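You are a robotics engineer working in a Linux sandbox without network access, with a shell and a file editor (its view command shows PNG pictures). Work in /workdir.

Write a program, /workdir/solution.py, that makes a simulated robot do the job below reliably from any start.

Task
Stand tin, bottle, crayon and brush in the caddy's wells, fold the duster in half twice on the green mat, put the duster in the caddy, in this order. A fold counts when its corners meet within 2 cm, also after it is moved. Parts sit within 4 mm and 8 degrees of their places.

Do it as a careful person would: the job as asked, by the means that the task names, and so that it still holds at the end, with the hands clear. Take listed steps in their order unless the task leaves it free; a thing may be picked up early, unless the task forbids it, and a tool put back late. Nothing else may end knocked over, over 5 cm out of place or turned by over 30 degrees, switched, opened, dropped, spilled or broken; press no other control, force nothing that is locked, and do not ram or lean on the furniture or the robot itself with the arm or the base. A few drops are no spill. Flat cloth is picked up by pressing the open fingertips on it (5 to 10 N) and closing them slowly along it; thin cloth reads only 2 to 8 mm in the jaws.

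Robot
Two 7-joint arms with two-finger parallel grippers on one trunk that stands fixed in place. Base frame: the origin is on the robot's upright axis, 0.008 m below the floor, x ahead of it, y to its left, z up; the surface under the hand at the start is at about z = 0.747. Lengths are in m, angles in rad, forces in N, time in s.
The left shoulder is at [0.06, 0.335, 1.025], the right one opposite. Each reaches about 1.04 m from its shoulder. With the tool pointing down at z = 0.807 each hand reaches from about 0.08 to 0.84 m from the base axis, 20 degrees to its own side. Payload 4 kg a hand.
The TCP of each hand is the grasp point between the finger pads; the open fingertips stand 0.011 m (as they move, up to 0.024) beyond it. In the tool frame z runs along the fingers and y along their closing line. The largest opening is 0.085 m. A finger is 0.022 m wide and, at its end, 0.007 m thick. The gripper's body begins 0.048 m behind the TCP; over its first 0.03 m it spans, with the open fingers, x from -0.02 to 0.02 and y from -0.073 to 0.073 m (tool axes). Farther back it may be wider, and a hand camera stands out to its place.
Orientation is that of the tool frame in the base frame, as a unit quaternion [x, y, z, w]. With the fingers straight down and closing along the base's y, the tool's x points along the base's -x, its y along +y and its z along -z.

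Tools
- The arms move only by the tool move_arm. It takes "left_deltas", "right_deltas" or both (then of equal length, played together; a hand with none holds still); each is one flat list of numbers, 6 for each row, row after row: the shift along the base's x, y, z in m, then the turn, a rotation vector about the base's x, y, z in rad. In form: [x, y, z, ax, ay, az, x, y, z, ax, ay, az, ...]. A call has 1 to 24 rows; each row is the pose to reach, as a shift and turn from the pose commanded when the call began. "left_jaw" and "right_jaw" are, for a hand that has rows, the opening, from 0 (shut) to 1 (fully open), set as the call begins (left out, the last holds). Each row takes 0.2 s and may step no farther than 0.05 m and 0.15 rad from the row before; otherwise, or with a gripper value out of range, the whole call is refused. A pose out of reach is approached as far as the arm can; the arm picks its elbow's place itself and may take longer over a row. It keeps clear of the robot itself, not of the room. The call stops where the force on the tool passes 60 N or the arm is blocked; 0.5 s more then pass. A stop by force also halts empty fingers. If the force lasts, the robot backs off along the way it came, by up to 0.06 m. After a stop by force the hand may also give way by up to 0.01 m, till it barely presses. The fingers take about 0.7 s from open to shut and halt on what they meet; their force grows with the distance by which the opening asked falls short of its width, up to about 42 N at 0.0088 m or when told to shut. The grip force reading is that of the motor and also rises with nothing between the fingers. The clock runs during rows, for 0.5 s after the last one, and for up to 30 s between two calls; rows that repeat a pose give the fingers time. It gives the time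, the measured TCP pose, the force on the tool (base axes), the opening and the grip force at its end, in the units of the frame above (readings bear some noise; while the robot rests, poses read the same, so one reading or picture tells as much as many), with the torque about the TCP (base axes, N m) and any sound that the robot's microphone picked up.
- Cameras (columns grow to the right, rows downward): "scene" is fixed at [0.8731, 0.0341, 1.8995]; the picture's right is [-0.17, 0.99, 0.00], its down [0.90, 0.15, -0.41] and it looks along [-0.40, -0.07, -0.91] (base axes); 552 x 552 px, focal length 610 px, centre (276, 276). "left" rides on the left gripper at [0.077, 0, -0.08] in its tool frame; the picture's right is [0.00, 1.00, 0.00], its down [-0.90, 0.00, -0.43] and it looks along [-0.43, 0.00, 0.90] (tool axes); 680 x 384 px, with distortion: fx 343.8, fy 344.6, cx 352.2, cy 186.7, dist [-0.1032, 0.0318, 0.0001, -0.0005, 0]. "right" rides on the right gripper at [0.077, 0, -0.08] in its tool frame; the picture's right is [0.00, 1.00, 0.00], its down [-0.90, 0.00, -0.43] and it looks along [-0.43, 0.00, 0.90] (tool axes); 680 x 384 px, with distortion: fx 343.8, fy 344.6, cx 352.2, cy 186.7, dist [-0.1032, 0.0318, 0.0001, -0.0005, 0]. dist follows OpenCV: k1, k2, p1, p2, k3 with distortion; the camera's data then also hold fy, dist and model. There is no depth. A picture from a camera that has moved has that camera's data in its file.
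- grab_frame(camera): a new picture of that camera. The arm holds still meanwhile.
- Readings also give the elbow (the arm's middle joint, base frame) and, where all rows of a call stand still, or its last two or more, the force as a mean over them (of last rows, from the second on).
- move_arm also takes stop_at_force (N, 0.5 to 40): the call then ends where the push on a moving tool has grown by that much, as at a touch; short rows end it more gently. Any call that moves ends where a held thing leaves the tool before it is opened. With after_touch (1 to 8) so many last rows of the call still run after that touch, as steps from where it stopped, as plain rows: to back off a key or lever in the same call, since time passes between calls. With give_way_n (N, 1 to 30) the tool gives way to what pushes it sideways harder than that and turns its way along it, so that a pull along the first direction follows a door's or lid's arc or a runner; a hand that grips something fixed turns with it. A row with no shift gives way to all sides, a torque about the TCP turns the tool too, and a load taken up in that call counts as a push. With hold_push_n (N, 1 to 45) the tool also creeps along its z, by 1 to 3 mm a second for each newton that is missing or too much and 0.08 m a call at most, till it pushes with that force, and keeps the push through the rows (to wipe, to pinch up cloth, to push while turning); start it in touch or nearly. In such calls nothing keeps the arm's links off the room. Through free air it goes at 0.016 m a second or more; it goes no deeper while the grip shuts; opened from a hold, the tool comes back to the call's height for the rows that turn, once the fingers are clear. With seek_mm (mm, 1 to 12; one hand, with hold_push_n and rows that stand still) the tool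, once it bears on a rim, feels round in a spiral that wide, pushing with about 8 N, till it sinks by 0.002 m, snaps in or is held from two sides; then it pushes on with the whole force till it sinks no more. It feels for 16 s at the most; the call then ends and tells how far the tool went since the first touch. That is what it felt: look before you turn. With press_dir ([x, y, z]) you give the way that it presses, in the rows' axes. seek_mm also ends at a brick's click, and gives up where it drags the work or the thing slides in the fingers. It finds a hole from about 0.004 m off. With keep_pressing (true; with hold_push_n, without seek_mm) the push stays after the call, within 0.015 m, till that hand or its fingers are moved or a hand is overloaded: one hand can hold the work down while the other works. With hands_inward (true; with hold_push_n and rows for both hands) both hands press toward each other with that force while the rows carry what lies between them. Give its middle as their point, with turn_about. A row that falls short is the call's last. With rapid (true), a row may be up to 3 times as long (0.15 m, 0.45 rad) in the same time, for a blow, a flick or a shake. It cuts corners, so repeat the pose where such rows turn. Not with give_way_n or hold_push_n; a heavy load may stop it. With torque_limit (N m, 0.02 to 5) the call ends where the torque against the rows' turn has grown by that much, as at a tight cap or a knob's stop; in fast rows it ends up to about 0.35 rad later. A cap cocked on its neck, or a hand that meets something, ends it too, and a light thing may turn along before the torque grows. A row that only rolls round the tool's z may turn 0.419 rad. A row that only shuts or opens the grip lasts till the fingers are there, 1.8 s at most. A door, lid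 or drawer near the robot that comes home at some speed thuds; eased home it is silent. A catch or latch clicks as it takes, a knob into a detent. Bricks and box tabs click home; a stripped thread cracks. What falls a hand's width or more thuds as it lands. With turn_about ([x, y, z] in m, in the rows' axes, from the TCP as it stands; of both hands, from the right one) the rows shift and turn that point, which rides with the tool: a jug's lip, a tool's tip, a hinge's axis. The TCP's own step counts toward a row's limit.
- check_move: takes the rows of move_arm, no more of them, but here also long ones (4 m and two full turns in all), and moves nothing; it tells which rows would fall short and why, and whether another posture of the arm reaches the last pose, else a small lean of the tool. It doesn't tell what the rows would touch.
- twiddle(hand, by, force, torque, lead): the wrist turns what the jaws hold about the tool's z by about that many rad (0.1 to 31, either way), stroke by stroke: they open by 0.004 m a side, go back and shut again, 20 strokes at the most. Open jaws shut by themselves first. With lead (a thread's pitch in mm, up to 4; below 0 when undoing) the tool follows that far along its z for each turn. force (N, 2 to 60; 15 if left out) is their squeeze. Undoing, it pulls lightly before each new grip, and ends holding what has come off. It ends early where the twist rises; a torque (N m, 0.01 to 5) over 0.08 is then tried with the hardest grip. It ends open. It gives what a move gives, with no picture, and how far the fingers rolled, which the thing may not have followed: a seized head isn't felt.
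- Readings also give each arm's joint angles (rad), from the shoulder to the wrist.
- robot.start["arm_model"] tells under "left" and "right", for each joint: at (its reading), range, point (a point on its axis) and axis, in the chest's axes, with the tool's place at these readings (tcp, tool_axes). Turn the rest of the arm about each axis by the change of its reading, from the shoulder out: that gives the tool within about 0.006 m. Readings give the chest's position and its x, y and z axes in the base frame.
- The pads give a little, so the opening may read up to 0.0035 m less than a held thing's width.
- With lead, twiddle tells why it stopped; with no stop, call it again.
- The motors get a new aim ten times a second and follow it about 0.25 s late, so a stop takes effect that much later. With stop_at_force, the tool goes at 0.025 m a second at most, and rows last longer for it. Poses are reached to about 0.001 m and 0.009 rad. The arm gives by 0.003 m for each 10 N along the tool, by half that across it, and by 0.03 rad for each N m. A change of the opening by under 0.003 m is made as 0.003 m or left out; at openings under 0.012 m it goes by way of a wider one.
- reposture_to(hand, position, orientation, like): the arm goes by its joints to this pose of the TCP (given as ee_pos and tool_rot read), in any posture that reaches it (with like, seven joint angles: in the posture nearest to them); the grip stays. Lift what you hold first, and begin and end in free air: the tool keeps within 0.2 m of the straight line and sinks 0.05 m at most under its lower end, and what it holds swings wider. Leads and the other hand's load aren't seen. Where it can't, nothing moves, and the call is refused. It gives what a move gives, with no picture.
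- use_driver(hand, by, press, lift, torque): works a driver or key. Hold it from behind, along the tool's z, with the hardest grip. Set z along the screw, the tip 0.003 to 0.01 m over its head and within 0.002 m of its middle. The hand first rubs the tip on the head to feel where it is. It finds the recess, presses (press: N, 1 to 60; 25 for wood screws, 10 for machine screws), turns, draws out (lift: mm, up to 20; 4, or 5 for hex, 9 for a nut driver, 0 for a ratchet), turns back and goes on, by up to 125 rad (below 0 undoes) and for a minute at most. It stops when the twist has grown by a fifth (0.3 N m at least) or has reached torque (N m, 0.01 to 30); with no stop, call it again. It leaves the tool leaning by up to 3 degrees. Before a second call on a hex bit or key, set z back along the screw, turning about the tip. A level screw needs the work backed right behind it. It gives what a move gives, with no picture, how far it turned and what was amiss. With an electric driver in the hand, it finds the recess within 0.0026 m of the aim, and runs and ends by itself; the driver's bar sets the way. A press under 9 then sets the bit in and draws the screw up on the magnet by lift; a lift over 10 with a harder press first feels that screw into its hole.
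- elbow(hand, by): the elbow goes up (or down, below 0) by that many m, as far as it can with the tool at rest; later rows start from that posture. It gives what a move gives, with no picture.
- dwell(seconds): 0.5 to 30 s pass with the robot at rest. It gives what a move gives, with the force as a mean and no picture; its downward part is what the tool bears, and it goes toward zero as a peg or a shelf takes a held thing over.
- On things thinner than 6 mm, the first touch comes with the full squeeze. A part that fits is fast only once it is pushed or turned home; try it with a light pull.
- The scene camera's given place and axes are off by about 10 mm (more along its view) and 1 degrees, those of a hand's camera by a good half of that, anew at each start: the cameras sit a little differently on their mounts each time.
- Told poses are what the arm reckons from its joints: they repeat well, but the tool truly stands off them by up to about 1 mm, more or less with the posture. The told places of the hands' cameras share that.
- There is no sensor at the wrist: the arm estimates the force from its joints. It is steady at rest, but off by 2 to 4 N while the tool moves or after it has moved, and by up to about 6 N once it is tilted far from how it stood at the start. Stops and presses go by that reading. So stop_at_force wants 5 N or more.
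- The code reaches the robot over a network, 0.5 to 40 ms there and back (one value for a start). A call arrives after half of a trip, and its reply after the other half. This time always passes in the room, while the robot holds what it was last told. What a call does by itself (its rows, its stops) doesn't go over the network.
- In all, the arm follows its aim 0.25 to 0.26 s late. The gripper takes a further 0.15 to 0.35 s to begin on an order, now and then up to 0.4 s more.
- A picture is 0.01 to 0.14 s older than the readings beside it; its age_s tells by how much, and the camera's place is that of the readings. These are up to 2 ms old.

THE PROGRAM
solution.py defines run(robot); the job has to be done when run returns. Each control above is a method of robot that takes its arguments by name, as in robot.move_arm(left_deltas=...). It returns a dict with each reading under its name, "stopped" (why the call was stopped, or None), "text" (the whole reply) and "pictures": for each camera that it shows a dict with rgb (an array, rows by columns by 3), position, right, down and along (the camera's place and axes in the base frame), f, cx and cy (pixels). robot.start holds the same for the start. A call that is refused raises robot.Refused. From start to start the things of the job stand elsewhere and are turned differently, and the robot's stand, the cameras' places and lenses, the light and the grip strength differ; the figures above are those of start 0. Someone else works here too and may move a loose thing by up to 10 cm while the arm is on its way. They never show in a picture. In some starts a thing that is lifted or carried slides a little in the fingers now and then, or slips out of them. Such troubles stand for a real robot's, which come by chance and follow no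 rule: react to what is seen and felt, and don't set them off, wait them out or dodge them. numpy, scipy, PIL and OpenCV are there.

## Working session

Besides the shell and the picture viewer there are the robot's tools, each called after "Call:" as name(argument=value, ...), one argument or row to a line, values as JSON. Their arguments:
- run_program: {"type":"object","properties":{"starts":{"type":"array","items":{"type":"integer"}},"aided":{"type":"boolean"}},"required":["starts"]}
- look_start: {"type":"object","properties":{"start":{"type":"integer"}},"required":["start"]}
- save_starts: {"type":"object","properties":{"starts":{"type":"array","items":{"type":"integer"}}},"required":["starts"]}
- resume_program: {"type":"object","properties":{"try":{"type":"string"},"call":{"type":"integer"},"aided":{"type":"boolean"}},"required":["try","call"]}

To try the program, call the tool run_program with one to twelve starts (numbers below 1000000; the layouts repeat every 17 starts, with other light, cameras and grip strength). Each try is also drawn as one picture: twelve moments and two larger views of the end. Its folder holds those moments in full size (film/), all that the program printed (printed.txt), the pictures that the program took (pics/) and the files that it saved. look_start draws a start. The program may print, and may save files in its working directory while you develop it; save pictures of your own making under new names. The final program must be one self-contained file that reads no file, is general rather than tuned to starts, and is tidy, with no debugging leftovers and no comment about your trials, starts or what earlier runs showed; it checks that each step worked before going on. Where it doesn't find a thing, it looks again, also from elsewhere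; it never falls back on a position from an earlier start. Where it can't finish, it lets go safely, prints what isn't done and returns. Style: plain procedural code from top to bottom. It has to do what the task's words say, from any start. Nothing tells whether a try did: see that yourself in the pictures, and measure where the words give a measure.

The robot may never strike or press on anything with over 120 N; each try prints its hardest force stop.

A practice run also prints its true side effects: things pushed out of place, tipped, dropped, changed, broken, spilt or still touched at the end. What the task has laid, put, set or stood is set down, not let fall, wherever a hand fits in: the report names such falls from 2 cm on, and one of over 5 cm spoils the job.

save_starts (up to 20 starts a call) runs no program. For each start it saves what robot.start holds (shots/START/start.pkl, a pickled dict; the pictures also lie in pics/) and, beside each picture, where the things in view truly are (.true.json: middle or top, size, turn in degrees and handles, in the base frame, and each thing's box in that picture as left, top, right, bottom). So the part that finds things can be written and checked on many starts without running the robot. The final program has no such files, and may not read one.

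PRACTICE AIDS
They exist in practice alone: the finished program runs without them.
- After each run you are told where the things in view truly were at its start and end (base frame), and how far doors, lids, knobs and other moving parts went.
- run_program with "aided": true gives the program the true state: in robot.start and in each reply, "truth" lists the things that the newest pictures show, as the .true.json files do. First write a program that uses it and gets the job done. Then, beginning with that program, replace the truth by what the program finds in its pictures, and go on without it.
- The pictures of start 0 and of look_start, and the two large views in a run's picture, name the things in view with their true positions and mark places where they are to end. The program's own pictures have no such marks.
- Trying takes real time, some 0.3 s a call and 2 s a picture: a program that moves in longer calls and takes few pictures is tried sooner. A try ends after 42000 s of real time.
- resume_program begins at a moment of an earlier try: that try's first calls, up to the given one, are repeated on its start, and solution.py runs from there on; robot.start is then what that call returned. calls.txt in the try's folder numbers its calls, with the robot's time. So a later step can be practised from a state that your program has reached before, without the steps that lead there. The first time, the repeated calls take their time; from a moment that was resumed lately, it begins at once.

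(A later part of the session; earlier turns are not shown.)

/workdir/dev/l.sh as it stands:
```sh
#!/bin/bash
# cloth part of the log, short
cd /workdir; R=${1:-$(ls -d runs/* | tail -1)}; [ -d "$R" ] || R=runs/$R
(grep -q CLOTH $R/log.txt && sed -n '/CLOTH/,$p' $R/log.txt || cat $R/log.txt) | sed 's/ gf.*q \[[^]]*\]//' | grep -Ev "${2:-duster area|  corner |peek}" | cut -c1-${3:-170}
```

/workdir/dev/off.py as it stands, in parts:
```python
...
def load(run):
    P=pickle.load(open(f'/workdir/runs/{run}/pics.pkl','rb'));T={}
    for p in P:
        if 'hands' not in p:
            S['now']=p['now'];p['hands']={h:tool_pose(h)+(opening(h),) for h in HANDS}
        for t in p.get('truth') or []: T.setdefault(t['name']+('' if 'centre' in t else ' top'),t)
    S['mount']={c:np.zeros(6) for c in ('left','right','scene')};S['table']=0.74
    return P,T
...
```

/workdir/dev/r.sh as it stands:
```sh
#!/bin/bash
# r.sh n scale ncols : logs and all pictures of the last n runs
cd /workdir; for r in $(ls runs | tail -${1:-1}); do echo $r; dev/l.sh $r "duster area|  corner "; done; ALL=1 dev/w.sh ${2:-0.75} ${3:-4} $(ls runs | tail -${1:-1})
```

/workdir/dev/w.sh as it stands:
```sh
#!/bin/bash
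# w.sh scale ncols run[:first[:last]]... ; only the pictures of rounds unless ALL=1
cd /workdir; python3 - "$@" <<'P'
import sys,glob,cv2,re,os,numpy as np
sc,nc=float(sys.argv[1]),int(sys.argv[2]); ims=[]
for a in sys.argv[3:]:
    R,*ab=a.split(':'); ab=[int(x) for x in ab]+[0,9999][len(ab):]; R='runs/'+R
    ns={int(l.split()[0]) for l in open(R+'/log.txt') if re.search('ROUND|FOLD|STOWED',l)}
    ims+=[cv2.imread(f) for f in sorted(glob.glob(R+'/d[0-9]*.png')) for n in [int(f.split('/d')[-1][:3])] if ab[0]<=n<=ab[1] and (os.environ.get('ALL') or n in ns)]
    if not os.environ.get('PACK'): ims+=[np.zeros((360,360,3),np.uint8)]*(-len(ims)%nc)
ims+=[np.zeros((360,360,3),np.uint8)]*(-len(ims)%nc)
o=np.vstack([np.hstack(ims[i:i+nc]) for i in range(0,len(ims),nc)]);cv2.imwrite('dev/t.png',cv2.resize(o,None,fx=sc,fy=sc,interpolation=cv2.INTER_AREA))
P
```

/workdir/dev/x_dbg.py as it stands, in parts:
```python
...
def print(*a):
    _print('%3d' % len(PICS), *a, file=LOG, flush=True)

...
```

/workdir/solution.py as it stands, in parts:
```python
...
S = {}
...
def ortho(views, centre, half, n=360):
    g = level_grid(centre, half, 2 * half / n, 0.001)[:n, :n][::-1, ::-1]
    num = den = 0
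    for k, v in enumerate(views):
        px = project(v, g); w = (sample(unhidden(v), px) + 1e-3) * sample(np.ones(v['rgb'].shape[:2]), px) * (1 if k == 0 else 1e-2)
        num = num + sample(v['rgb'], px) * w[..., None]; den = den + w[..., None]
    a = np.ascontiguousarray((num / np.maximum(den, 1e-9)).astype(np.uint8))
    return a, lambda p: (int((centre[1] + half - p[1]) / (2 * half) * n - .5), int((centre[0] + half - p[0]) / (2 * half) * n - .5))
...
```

```bash
cd /workdir; dev/r.sh 3 0.6 7
```

```text
046_start2
  2 ROUND 0 364.4 area 0.98 1111 h [0 4 4 0] depth [5 7 5 7] [312 315 314 311] [445 441]
  2    pinched {'left': ([0.551, 0.153], 0.0021), 'right': ([0.585, -0.088], 0.0021)}
  4 FOLD1 [0.158 0.325] area 0.492 gaps [10, 10, 315, 316, 325, 306] z [2. 1. 3. 1.]
  5    gather 0.021 0.072
  5    pinched {'left': ([0.689, 0.086], 0.0033)}
  6    gather 0.012 0.061
  6    pinched {'right': ([0.636, -0.003], 0.0021)}
  7   peek [0.0027, 0.0021] gaps [4, 3, 272, 278, 276, 274] z [ 41.  45. 315. 317.]
  8   peek [0.0027, 0.0021] gaps [7, 4, 87, 93, 89, 92] z [ 1.  4. 74. 77.]
  9    tip left [[68, -14, 1], [70, -10, 1], [70, -17, 4], [19, 1, 74], [17, 3, 77]]
 10    tip left [[35, 1, 1], [38, 4, 1], [37, -3, 4], [18, 0, 55], [15, 1, 58]]
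 11    tip right [[53, -12, 1]]
 12    tip right [[26, -1, 1]]
 14 FOLD2 [0.157 0.16 ] area 0.239 gaps [7, 2, 14, 23, 21, 15] z [1. 4. 5. 6.]
 16    gather 0.024 0.078
 16   !stop 489.3 right [0.5889, 0.1238, 0.7506] F [-1.5, -0.3, 2.2] w 0.0777 ['stopped in row 2 (right hand): the held thing left the tool; the commanded pose is now the
 16    pinched {'right': ([0.589, 0.123], 0.0039)}
 17   peek [0.0852, 0.0036] gaps [1, 5, 6, 2, 5, 2] z [29. 30. 31. 31.]
 19 STOWED [0.146 0.162] gaps [2, 6, 16, 16, 17, 14] z [ 9. 10. 14. 13.]
047_start4
  2 ROUND 0 332.5 area 1.01 1111 h [0 0 0 1] depth [7 7 9 6] [315 318 314 317] [442 451]
  2    pinched {'left': ([0.486, 0.218], 0.002), 'right': ([0.569, -0.011], 0.002)}
  4 FOLD1 [0.162 0.323] area 0.516 gaps [9, 5, 311, 316, 319, 307] z [3. 1. 6. 6.]
  5    gather 0.021 0.068
  5    pinched {'left': ([0.677, 0.084], 0.0023)}
  6    gather 0.012 0.053
  6    pinched {'right': ([0.619, -0.014], 0.002)}
  7   peek [0.0023, 0.002] gaps [22, 48, 280, 258, 290, 250] z [319. 308.  32.  65.]
  8   peek [0.0023, 0.002] gaps [22, 59, 111, 102, 104, 110] z [78. 68.  1.  1.]
  9    tip left [[72, -6, 1], [20, 2, 78], [0, 0, 68], [83, -31, 1], [83, 28, 1]]
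 10    tip left [[44, 3, 1], [18, 0, 59], [0, 1, 45], [45, -25, 1], [46, 34, 1]]
 11    tip right [[43, 14, 1]]
 12    tip right [[28, -4, 1]]
 14 FOLD2 [0.187 0.177] area 0.283 gaps [22, 81, 45, 40, 42, 42] z [5. 1. 1. 1.]
048_start14
  2 ROUND 0 433.2 area 0.99 1111 h [2 0 2 3] depth [10  8  6  5] [313 314 312 316] [444 444]
  2    pinched {'left': ([0.534, 0.219], 0.0016), 'right': ([0.517, -0.026], 0.0016)}
  4 FOLD1 [0.159 0.32 ] area 0.495 gaps [6, 5, 315, 316, 319, 312] z [3. 7. 5. 1.]
  5    gather 0.021 0.072
  5    pinched {'left': ([0.662, 0.093], 0.0029)}
  6    gather 0.012 0.065
  6   !stop 496.8 right [0.6057, -0.0028, 0.7525] F [-0.2, -1.8, 0.7] w 0.0672 ['stopped in row 2 (right hand): the held thing left the tool; the commanded pose is now th
  6    pinched {'right': ([0.606, -0.003], 0.0019)}
  7   peek [0.0019, 0.0019] gaps [7, 19, 282, 265, 284, 263] z [324. 322.  46.  65.]
  8   peek [0.0019, 0.0019] gaps [8, 11, 89, 78, 87, 80] z [84. 82.  7. 16.]
  9    tip left [[54, -3, 1], [21, 3, 84], [13, 3, 82], [62, -8, 7], [60, 0, 16]]
 10    tip left [[36, -1, 1], [17, 0, 65], [11, 0, 62], [43, -5, 7], [41, 3, 16]]
 11    tip right [[57, 0, 1]]
 12    tip right [[27, 0, 1]]
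 14 FOLD2 [0.163 0.162] area 0.236 gaps [16, 11, 14, 25, 24, 17] z [12.  3.  3. 13.]
 16    gather 0.021 0.079
 16    pinched {'right': ([0.538, 0.173], 0.004)}
 17   peek [0.0851, 0.004] gaps [12, 18, 16, 12, 12, 3] z [38. 40. 26. 43.]
 19 STOWED [0.155 0.145] gaps [16, 14, 15, 20, 18, 6] z [26. 29. 15. 28.]
```

View /workdir/dev/t.png

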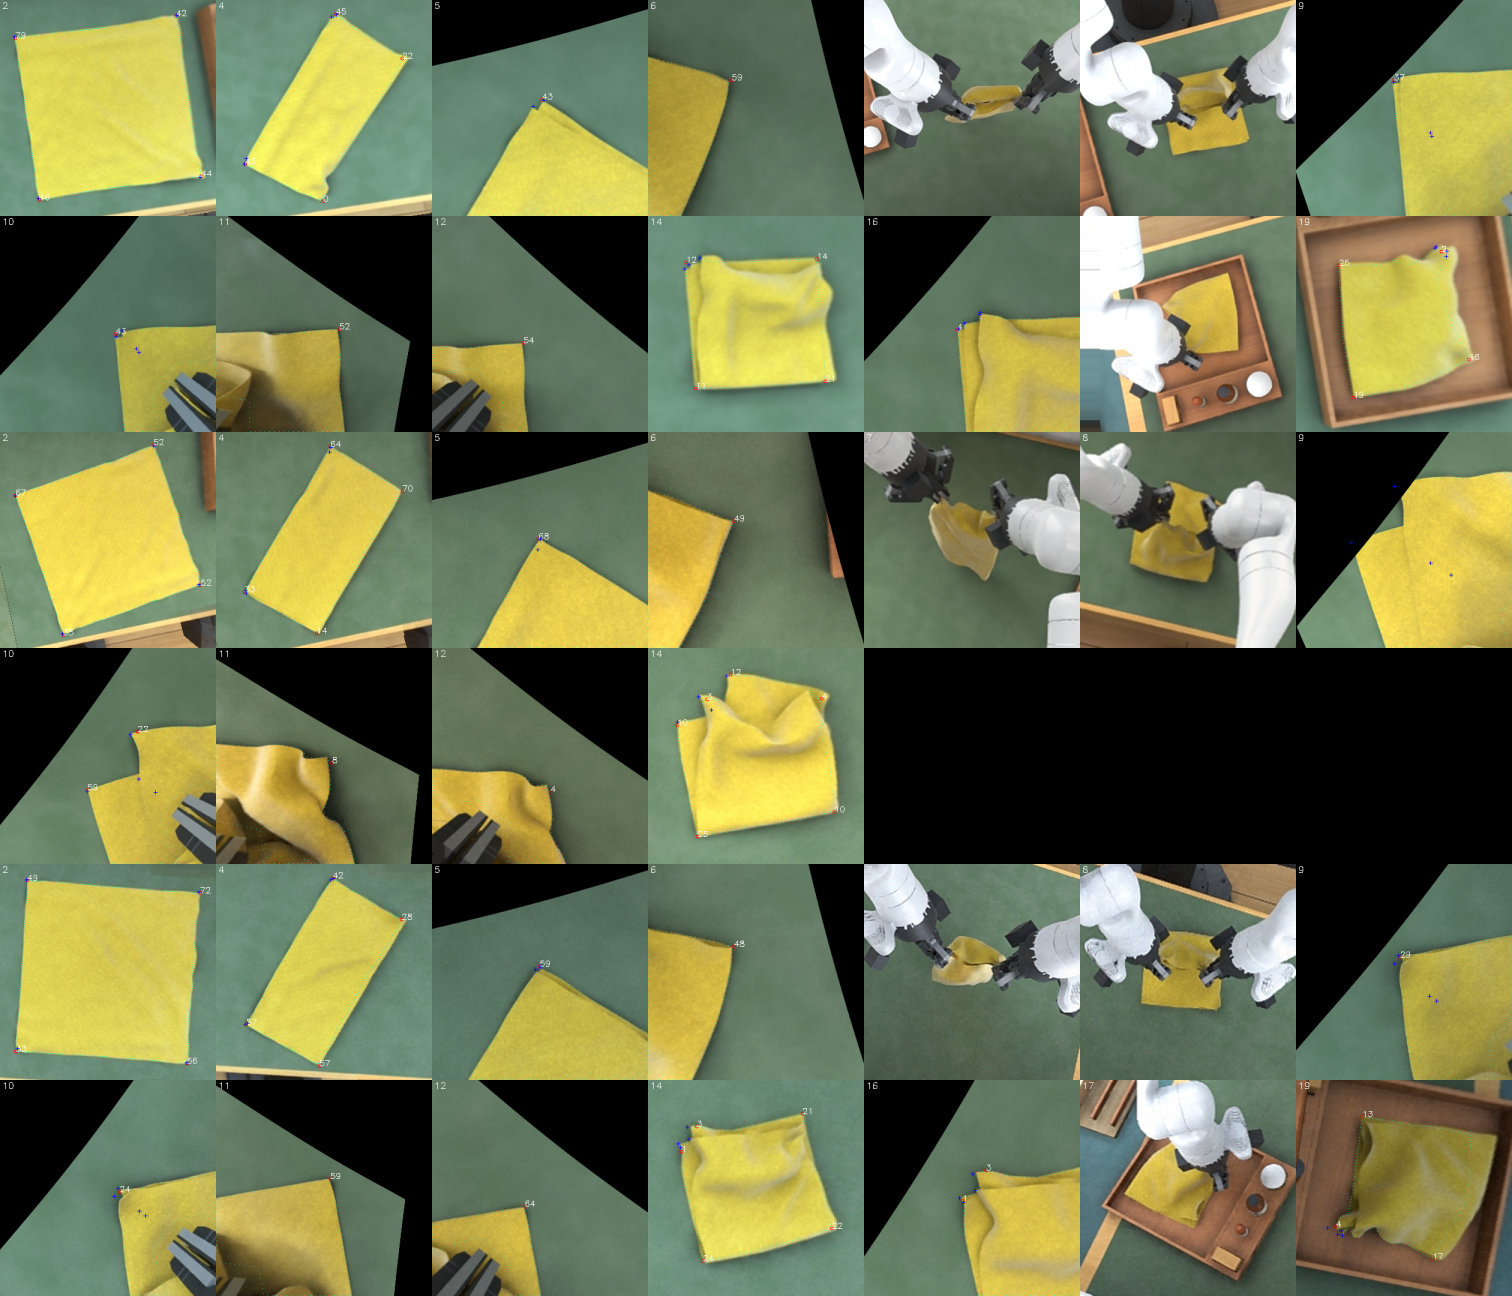

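```bash
cd /workdir; python3 - <<'P'
import pickle,numpy as np
np.set_printoptions(linewidth=200)
for R in ('045_start2','046_start2','048_start14'):
    P=pickle.load(open('runs/%s/pics.pkl'%R,'rb'))
    w=P[0]['S']['work'];a=np.arctan2(w[1],w[0]+.2);M=np.array([[np.cos(a),-np.sin(a),0],[np.sin(a),np.cos(a),0],[0,0,1]])
    print(R)
    for i,p in enumerate(P[7:15],8):
        for t in p['truth']:
            if t['name']=='duster': print(i,p['tag'][:22],np.round(1000*(np.array(t['own_corners'])-[w[0],w[1],p['S']['table']])@M).astype(int).tolist())
P
awk '$1>=10 && $1<=12' runs/046_start2/moves.txt | cut -c1-150 | sed 's/\[[^]]*\] \(\[[^]]*\] [0-9.]*\)$/\1/'
```

```text
045_start2
8 peek<oc<fold_again [[45, 108, 1], [53, 97, 4], [-119, 62, 112], [-124, 58, 108]]
9 peek<oc<fold_again [[45, 108, 1], [53, 97, 4], [-10, 61, 82], [-14, 58, 78]]
10 fold_again<run<<module [[45, 108, 1], [53, 97, 4], [-10, 61, 82], [-14, 58, 78]]
11 peek<oc<fold_again [[44, 108, 1], [52, 98, 4], [29, 104, 6], [24, 101, 4]]
12 fold_again<run<<module [[44, 108, 1], [52, 98, 4], [29, 104, 6], [24, 101, 4]]
13 peek<oc<fold_again [[44, 109, 1], [52, 99, 3], [32, 109, 2], [30, 109, 3]]
14 see_duster<fold_again< [[44, 109, 1], [52, 99, 3], [32, 109, 2], [30, 109, 3]]
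15 see_duster<fold_again< [[44, 109, 1], [52, 99, 3], [32, 109, 2], [30, 109, 3]]
046_start2
8 peek<fold_again<run [[46, 89, 1], [51, 84, 4], [2, 62, 74], [-1, 62, 77]]
9 lay_corner<fold_again< [[46, 89, 1], [51, 84, 4], [2, 62, 74], [-1, 61, 77]]
10 lay_corner<fold_again< [[46, 89, 1], [51, 84, 4], [35, 73, 55], [32, 71, 58]]
11 lay_corner<fold_again< [[48, 87, 1], [53, 81, 4], [51, 74, 6], [51, 69, 14]]
12 lay_corner<fold_again< [[48, 87, 1], [53, 81, 4], [58, 67, 3], [60, 57, 10]]
13 see_duster<fold_again< [[48, 87, 1], [52, 82, 4], [59, 69, 5], [61, 68, 6]]
14 see_duster<fold_again< [[48, 87, 1], [52, 82, 4], [59, 69, 5], [61, 68, 6]]
15 look_from<check_caddy< [[48, 87, 1], [52, 82, 4], [59, 69, 5], [61, 68, 6]]
048_start14
8 peek<fold_again<run [[3, 64, 84], [-3, 59, 82], [39, 86, 7], [32, 90, 16]]
9 lay_corner<fold_again< [[2, 65, 84], [-3, 59, 82], [39, 86, 7], [32, 90, 16]]
10 lay_corner<fold_again< [[18, 70, 65], [13, 66, 62], [39, 86, 7], [32, 90, 16]]
11 lay_corner<fold_again< [[45, 60, 16], [35, 62, 14], [38, 87, 5], [33, 87, 14]]
12 lay_corner<fold_again< [[54, 64, 15], [41, 67, 7], [38, 87, 4], [34, 87, 13]]
13 see_duster<fold_again< [[55, 80, 12], [41, 80, 3], [37, 93, 3], [32, 91, 13]]
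14 see_duster<fold_again< [[55, 80, 12], [41, 80, 3], [37, 93, 3], [32, 91, 13]]
15 look_from<check_caddy< [[55, 80, 12], [41, 80, 3], [37, 93, 3], [32, 91, 13]]
10 452.4 left [0.5857, 0.125, 0.7726] [0.1, -1.3, 0.1] 0.0027
10 452.4 right [0.5819, 0.0188, 0.7991] [-0.7, -0.2, 0.5] 0.0021
10 453.1 left [0.5857, 0.1242, 0.7683] [2.0, -3.7, 2.9] 0.0027
10 454.4 left [0.5862, 0.1238, 0.7641] [1.2, -0.6, 2.9] 0.0027
10 456.5 left [0.5862, 0.1243, 0.7607] [1.3, -0.8, 2.4] 0.0444
10 457.5 left [0.5862, 0.1247, 0.7996] [0.7, -0.4, 1.3] 0.0444
10 458.4 left [0.5857, 0.124, 0.8722] [0.8, -2.1, 0.5] 0.0444
10 461.8 left [0.2996, 0.561, 1.0567] [0.3, -2.2, 1.3] 0.0852
11 463.6 right [0.5929, 0.0055, 0.8059] [-2.1, 0.7, 1.5] 0.0021
12 464.9 right [0.6014, -0.002, 0.7726] [-1.0, 0.0, 3.2] 0.0021
12 465.7 right [0.6009, -0.0014, 0.7687] [0.0, -0.9, 2.4] 0.0021
12 467.0 right [0.601, -0.0017, 0.7639] [0.2, -0.7, 2.9] 0.0021
12 469.1 right [0.6015, -0.0014, 0.7597] [0.4, -0.8, 5.0] 0.0441
12 470.1 right [0.6009, -0.0011, 0.7988] [1.4, 0.1, 0.9] 0.0441
12 471.0 right [0.6002, -0.0027, 0.8717] [0.8, -0.1, -0.9] 0.0441
12 474.7 left [0.5401, 0.191, 1.0864] [1.4, -1.4, 1.3] 0.0852
12 474.7 right [0.5832, -0.0845, 1.0863] [-1.0, -0.5, -1.2] 0.0852
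```

```bash
cd /workdir; ls -ld --time-style=full-iso runs/03[01]_* | cut -c40-; dev/l.sh 031_start12 | head -60
```

```text
4 01:13:10.160494113 +0000 runs/030_start1
4 01:12:15.364492419 +0000 runs/030_start12
4 01:12:42.932493271 +0000 runs/030_start3
4 01:19:11.992505300 +0000 runs/030_start6
4 01:12:42.376493254 +0000 runs/030_start9
4 01:43:24.656550215 +0000 runs/031_start12
4 01:47:33.568557911 +0000 runs/031_start13
4 01:35:17.952535167 +0000 runs/031_start14
4 01:42:37.612548761 +0000 runs/031_start15
4 01:34:27.956533621 +0000 runs/031_start2
4 01:33:14.576531352 +0000 runs/031_start4
 36 CLOTH [0.49  0.268 0.135]
 38 ROUND 0 197.0 area 0.24 0010 h [35 14  0 38] depth [ 5 26  5 22] [ 37 263 103 250] [270 258]
 38    hem []
 39    pinched {'left': ([0.385, 0.303], 0.002)}
 41    kite [397  37  50  38]
 41    pinched {'right': ([0.402, 0.208], 0.0031)}
 43 ROUND 1 275.4 area 0.47 0000 h [0 2 2 1] depth [  5 121 118   6] [423 105 349  19] [418 358]
 43    hem [(0.32, [[0.6, 0.43], [0.5, 0.29]])]
 43    pinched {'left': ([0.596, 0.432], 0.002), 'right': ([0.504, 0.288], 0.0016)}
 45 ROUND 2 314.1 area 0.84 1101 h [0 5 7 0] depth [ 9  5 11  9] [274 299 244 303] [388 405]
 47 ROUND 3 333.1 area 0.88 1100 h [0 4 0 3] depth [ 7  5 10 14] [283 303 256 296] [420 384]
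 47    untuck right [0.638 0.139 0.744] 0.015
 49 ROUND 4 355.7 area 0.92 1101 h [0 5 4 0] depth [ 7  5 12  7] [310 303 254 316] [418 417]
 49    untuck right [0.38  0.077 0.744] 0.015
 51 ROUND 5 376.9 area 0.93 1101 h [0 5 6 0] depth [ 7  5 14  7] [308 300 258 316] [419 416]
 51    hem [(0.48, [[0.65, 0.12], [0.59, 0.38]])]
 51    pinched {'right': ([0.646, 0.12], 0.002), 'left': ([0.593, 0.377], 0.002)}
 53 ROUND 6 413.3 area 0.91 1101 h [ 0  5 11  0] depth [ 6  5 22  7] [309 296 259 303] [408 417]
 53    untuck right [0.37  0.124 0.744] 0.022
 55 ROUND 7 435.2 area 0.95 1101 h [0 4 7 0] depth [ 7  5 23  7] [308 298 261 315] [414 421]
 55    untuck right [0.365 0.117 0.744] 0.023
 57 ROUND 8 457.5 area 0.95 1101 h [0 4 5 0] depth [ 7  5 24  5] [308 297 261 316] [414 421]
 57    hem [(0.49, [[0.6, 0.4], [0.35, 0.36]])]
 57    pinched {'right': ([0.628, 0.147], 0.0016), 'left': ([0.592, 0.406], 0.002)}
 59 ROUND 9 491.0 area 0.90 1101 h [0 4 9 0] depth [ 7  5 25  7] [304 298 259 306] [406 418]
 59    untuck right [0.373 0.124 0.744] 0.025
 61 ROUND 10 513.4 area 0.91 1101 h [0 4 5 0] depth [ 6  5 34  7] [299 298 261 315] [409 420]
 61    untuck right [0.376 0.113 0.744] 0.034
 63 ROUND 11 536.1 area 0.94 1101 h [0 5 6 0] depth [ 7  5 35  6] [301 298 262 314] [409 421]
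 63    hem [(0.49, [[0.6, 0.4], [0.35, 0.36]])]
 63    pinched {'left': ([0.348, 0.368], 0.0016), 'right': ([0.368, 0.172], 0.0016)}
 65 ROUND 12 576.4 area 0.88 1101 h [0 0 5 0] depth [ 7  6 28  6] [310 307 294 255] [393 429]
 65    untuck right [0.407 0.094 0.744] 0.028
 67 ROUND 13 598.6 area 0.89 1101 h [0 0 4 0] depth [ 6  6 26  6] [309 308 299 259] [397 432]
 67    untuck right [0.405 0.091 0.744] 0.026
 69 ROUND 14 620.9 area 0.91 1101 h [0 0 3 0] depth [ 7  5 26  6] [308 308 304 264] [403 433]
 69    hem [(0.53, [[0.6, 0.39], [0.35, 0.34]])]
 69    pinched {'right': ([0.636, 0.13], 0.002), 'left': ([0.596, 0.391], 0.002)}
 71 ROUND 15 654.7 area 0.92 1101 h [0 0 9 0] depth [ 7  6 38  7] [305 301 262 306] [399 430]
 71    untuck right [0.381 0.128 0.744] 0.038
 73 ROUND 16 679.8 area 0.93 1101 h [-1  1  5  0] depth [ 6  6 38  8] [304 304 276 293] [397 433]
 73    untuck right [0.385 0.123 0.744] 0.038
 75 ROUND 17 704.0 area 0.92 1101 h [-1  2  1  0] depth [ 6  7 35  7] [304 306 308 261] [400 432]
 75    hem [(0.51, [[0.6, 0.41], [0.35, 0.38]])]
 75    pinched {'left': ([0.447, 0.132], 0.002), 'right': ([0.638, 0.156], 0.002)}
 77 ROUND 18 743.8 area 0.90 1011 h [ 1 10  9  0] depth [ 6 36  7  7] [310 268 280 282] [413 393]
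 77    untuck left [0.346 0.4   0.744] 0.036
 79 ROUND 19 769.1 area 0.92 1011 h [ 0 14 11  0] depth [ 6 33  7  5] [309 269 292 281] [416 397]
 79    untuck left [0.346 0.407 0.744] 0.033
 81 ROUND 20 794.0 area 0.93 1011 h [ 1 11 11  0] depth [ 6 38  8  6] [311 279 285 281] [417 400]
 81    hem [(0.5, [[0.63, 0.18], [0.59, 0.44]])]
 81    pinched {'right': ([0.627, 0.184], 0.002), 'left': ([0.594, 0.445], 0.002)}
 81   !short [0.589 0.414 0.806] 823.6 left [0.588, 0.4137, 0.802] F [-0.4, -1.0, -0.2] w 0.0441 
 81   !short [0.627 0.148 0.808] 823.6 right [0.6255, 0.1463, 0.7997] F [-0.2, 0.2, -1.7] w 0.0441 
 83 ROUND 21 827.4 area 0.91 1011 h [ 0 10  1  0] depth [ 7 40  7  7] [309 269 292 298] [430 395]
 83    untuck left [0.348 0.373 0.744] 0.04
 83 FAILED the duster would not lie flat
```

```bash
cd /workdir; cat dev/off.py | head -20; python3 - <<'P'
import pickle,numpy as np,cv2,sys,os
os.chdir('/tmp'); sys.path.insert(0,'/workdir')
import solution as s
P=pickle.load(open('/workdir/runs/031_start12/pics.pkl','rb'))
ims=[]
for n in (45,47,49,51,53,55,57,61,69,75):
    p=P[n-1]; s.S.update(p['S'])
    oc=np.array([t for t in p['truth'] if t['name']=='duster'][0]['own_corners'])
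    c=oc[np.argmin(oc[:,0]+oc[:,1])]
    a,px=s.ortho([p],c,0.08,300)
    l=cv2.cvtColor(a,cv2.COLOR_RGB2GRAY).astype(float); m=np.median(l[a[...,0]>1.0*a[...,1]]); a=np.clip(128+(l-m)*5,0,255).astype(np.uint8); a=np.dstack([a]*3).copy()
    cv2.drawMarker(a,px(c),(255,0,0),cv2.MARKER_CROSS,9); cv2.putText(a,'%d z%.0f'%(n,1000*(c[2]-s.S['table'])),(3,14),0,.5,(255,255,0)); ims.append(a)
cv2.imwrite('/workdir/dev/t.png',np.vstack([np.hstack(ims[:5]),np.hstack(ims[5:])])[...,::-1])
P
```

```text
import pickle,glob,time,sys,os
for f in sorted(glob.glob('/workdir/dev/[a-h]_*.py')): exec(compile(open(f).read(),f,'exec'))
np.set_printoptions(precision=4,suppress=True,linewidth=170)
NAMES={'tin':'wax tin','bottle':'oil bottle','crayon':'filler crayon','brush':'buffing brush'}
def load(run):
    P=pickle.load(open(f'/workdir/runs/{run}/pics.pkl','rb'));T={}
    for p in P:
        if 'hands' not in p:
            S['now']=p['now'];p['hands']={h:tool_pose(h)+(opening(h),) for h in HANDS}
        for t in p.get('truth') or []: T.setdefault(t['name']+('' if 'centre' in t else ' top'),t)
    S['mount']={c:np.zeros(6) for c in ('left','right','scene')};S['table']=0.74
    return P,T
def dots(a,px,c=(0,255,255),k=1):
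    for u,v in np.reshape(px,(-1,2)): cv2.circle(a,(int(round((u+.5)*k-.5)),int(round((v+.5)*k-.5))),1,c,-1)
def tile(ims,nc,out='/workdir/dev/t.png',sc=1):
    H=max(a.shape[0] for a in ims);W=max(a.shape[1] for a in ims);nr=-(-len(ims)//nc);o=np.zeros((H*nr,W*nc,3),np.uint8)
    for i,a in enumerate(ims): o[i//nc*H:i//nc*H+a.shape[0],i%nc*W:i%nc*W+a.shape[1]]=a
    if sc!=1:o=cv2.resize(o,None,fx=sc,fy=sc,interpolation=cv2.INTER_AREA)
    cv2.imwrite(out,o[:,:,::-1])
def tr(*a): return np.nan
```

View /workdir/dev/t.png

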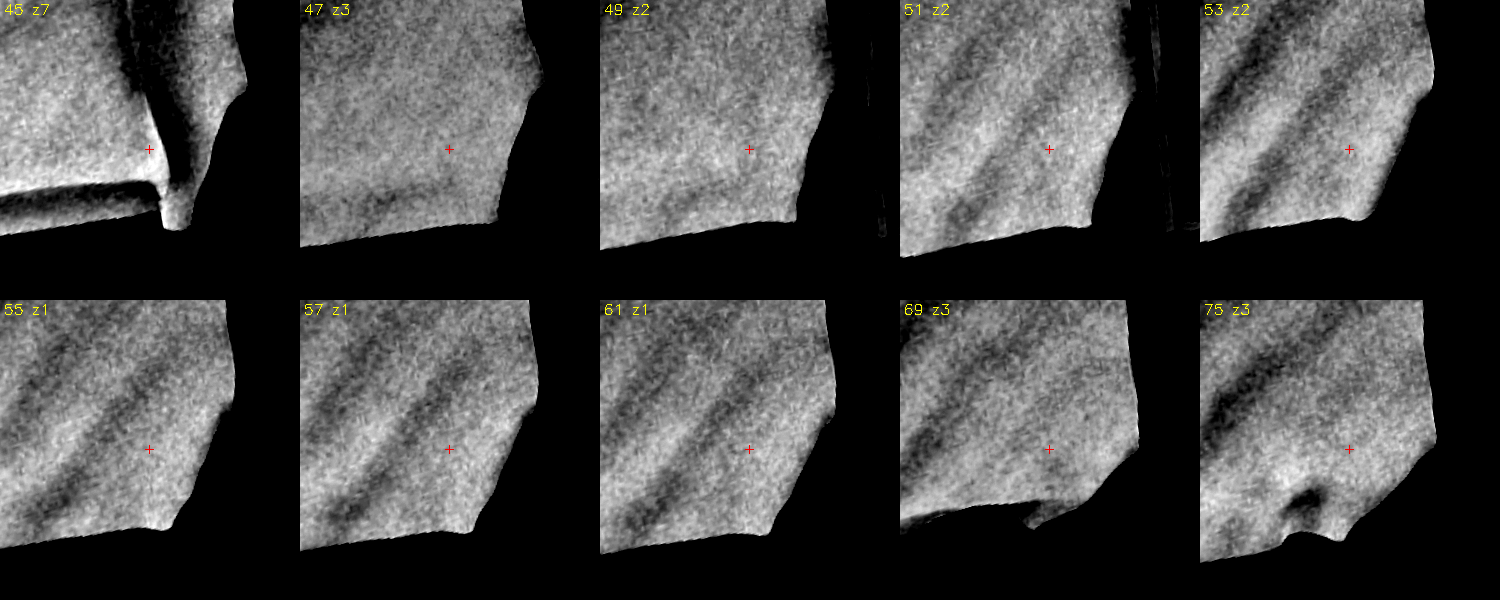

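```bash
cd /workdir; dev/l.sh 031_start13 "duster area|  corner |peek| hem " 125 | sed 's/depth.*//' | head -48; PACK=1 dev/w.sh 0.55 8 031_start13
```

```text
 36 CLOTH [ 0.537  0.02  -0.013]
 38 ROUND 0 193.5 area 0.22 0010 h [29 11 12 38] 
 39    pinched {'left': ([0.434, 0.106], 0.0023)}
 41    kite [370 243 116  56]
 41    pinched {'right': ([0.493, -0.008], 0.002)}
 43 ROUND 1 269.6 area 0.40 1000 h [18  2  4  5] 
 44    pinched {'left': ([0.545, -0.023], 0.002)}
 46    kite [361 410  86 140]
 46    pinched {'right': ([0.504, -0.024], 0.002)}
 48 ROUND 2 340.2 area 0.55 0110 h [18  1  9  0] 
 48    pinched {'left': ([0.488, 0.016], 0.0023), 'right': ([0.616, -0.118], 0.0023)}
 50 ROUND 3 376.4 area 0.57 1110 h [10  0  0 12] 
 51    pinched {'left': ([0.414, -0.138], 0.002)}
 53    kite [349 435 110  86]
 53    pinched {'right': ([0.546, -0.041], 0.002)}
 55 ROUND 4 452.6 area 0.60 0111 h [3 0 6 2] 
 55    pinched {'left': ([0.613, 0.133], 0.002), 'right': ([0.464, 0.012], 0.002)}
 57 ROUND 5 490.0 area 0.86 1111 h [ 8  0  6 13] 
 57    uncurl left [0.686 0.164 0.732] 0.012
 57    pinched {'left': ([0.671, 0.151], 0.002)}
 59 ROUND 6 516.3 area 0.84 1111 h [11  0  7 21] 
 59    uncurl left [0.702 0.185 0.732] 0.005
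 59    pinched {'left': ([0.683, 0.166], 0.002)}
 61 ROUND 7 542.2 area 0.83 1111 h [14 13  2  6] 
 63 ROUND 8 561.4 area 0.85 0111 h [5 5 0 2] 
 65 ROUND 9 580.7 area 0.92 1111 h [0 9 0 1] 
 65    pinched {'right': ([0.453, -0.046], 0.002), 'left': ([0.722, -0.029], 0.002)}
 67 ROUND 10 620.1 area 0.88 1111 h [15  1  1  0] 
 67    uncurl left [0.404 0.172 0.732] 0.008
 67    pinched {'left': ([0.421, 0.155], 0.002)}
 69 ROUND 11 648.9 area 0.85 0111 h [7 3 1 0] 
 71 ROUND 12 668.6 area 0.90 1111 h [0 0 1 0] 
 73 ROUND 13 688.3 area 0.91 1111 h [0 0 1 0] 
 73    pinched {'left': ([0.428, 0.186], 0.002), 'right': ([0.4, -0.081], 0.002)}
 75 ROUND 14 726.5 area 0.90 1111 h [0 0 0 1] 
 77 ROUND 15 746.6 area 0.90 1111 h [0 8 3 0] 
 79 ROUND 16 766.6 area 0.91 1111 h [0 6 3 0] 
 79    pinched {'right': ([0.659, -0.112], 0.0023), 'left': ([0.668, 0.16], 0.002)}
 81 ROUND 17 799.6 area 0.84 1111 h [0 1 4 5] 
 83 ROUND 18 819.2 area 0.79 1111 h [2 4 3 0] 
 83    pinched {'left': ([0.471, 0.165], 0.0023), 'right': ([0.448, -0.075], 0.002)}
 85 ROUND 19 850.0 area 0.81 1011 h [ 1 10  2 15] 
 87 ROUND 20 868.6 area 0.86 1111 h [0 0 3 0] 
 89 ROUND 21 889.3 area 0.91 1110 h [2 0 1 2] 
 89    untuck left [0.685 0.163 0.732] 0.015
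 89 FAILED the duster would not lie flat
```

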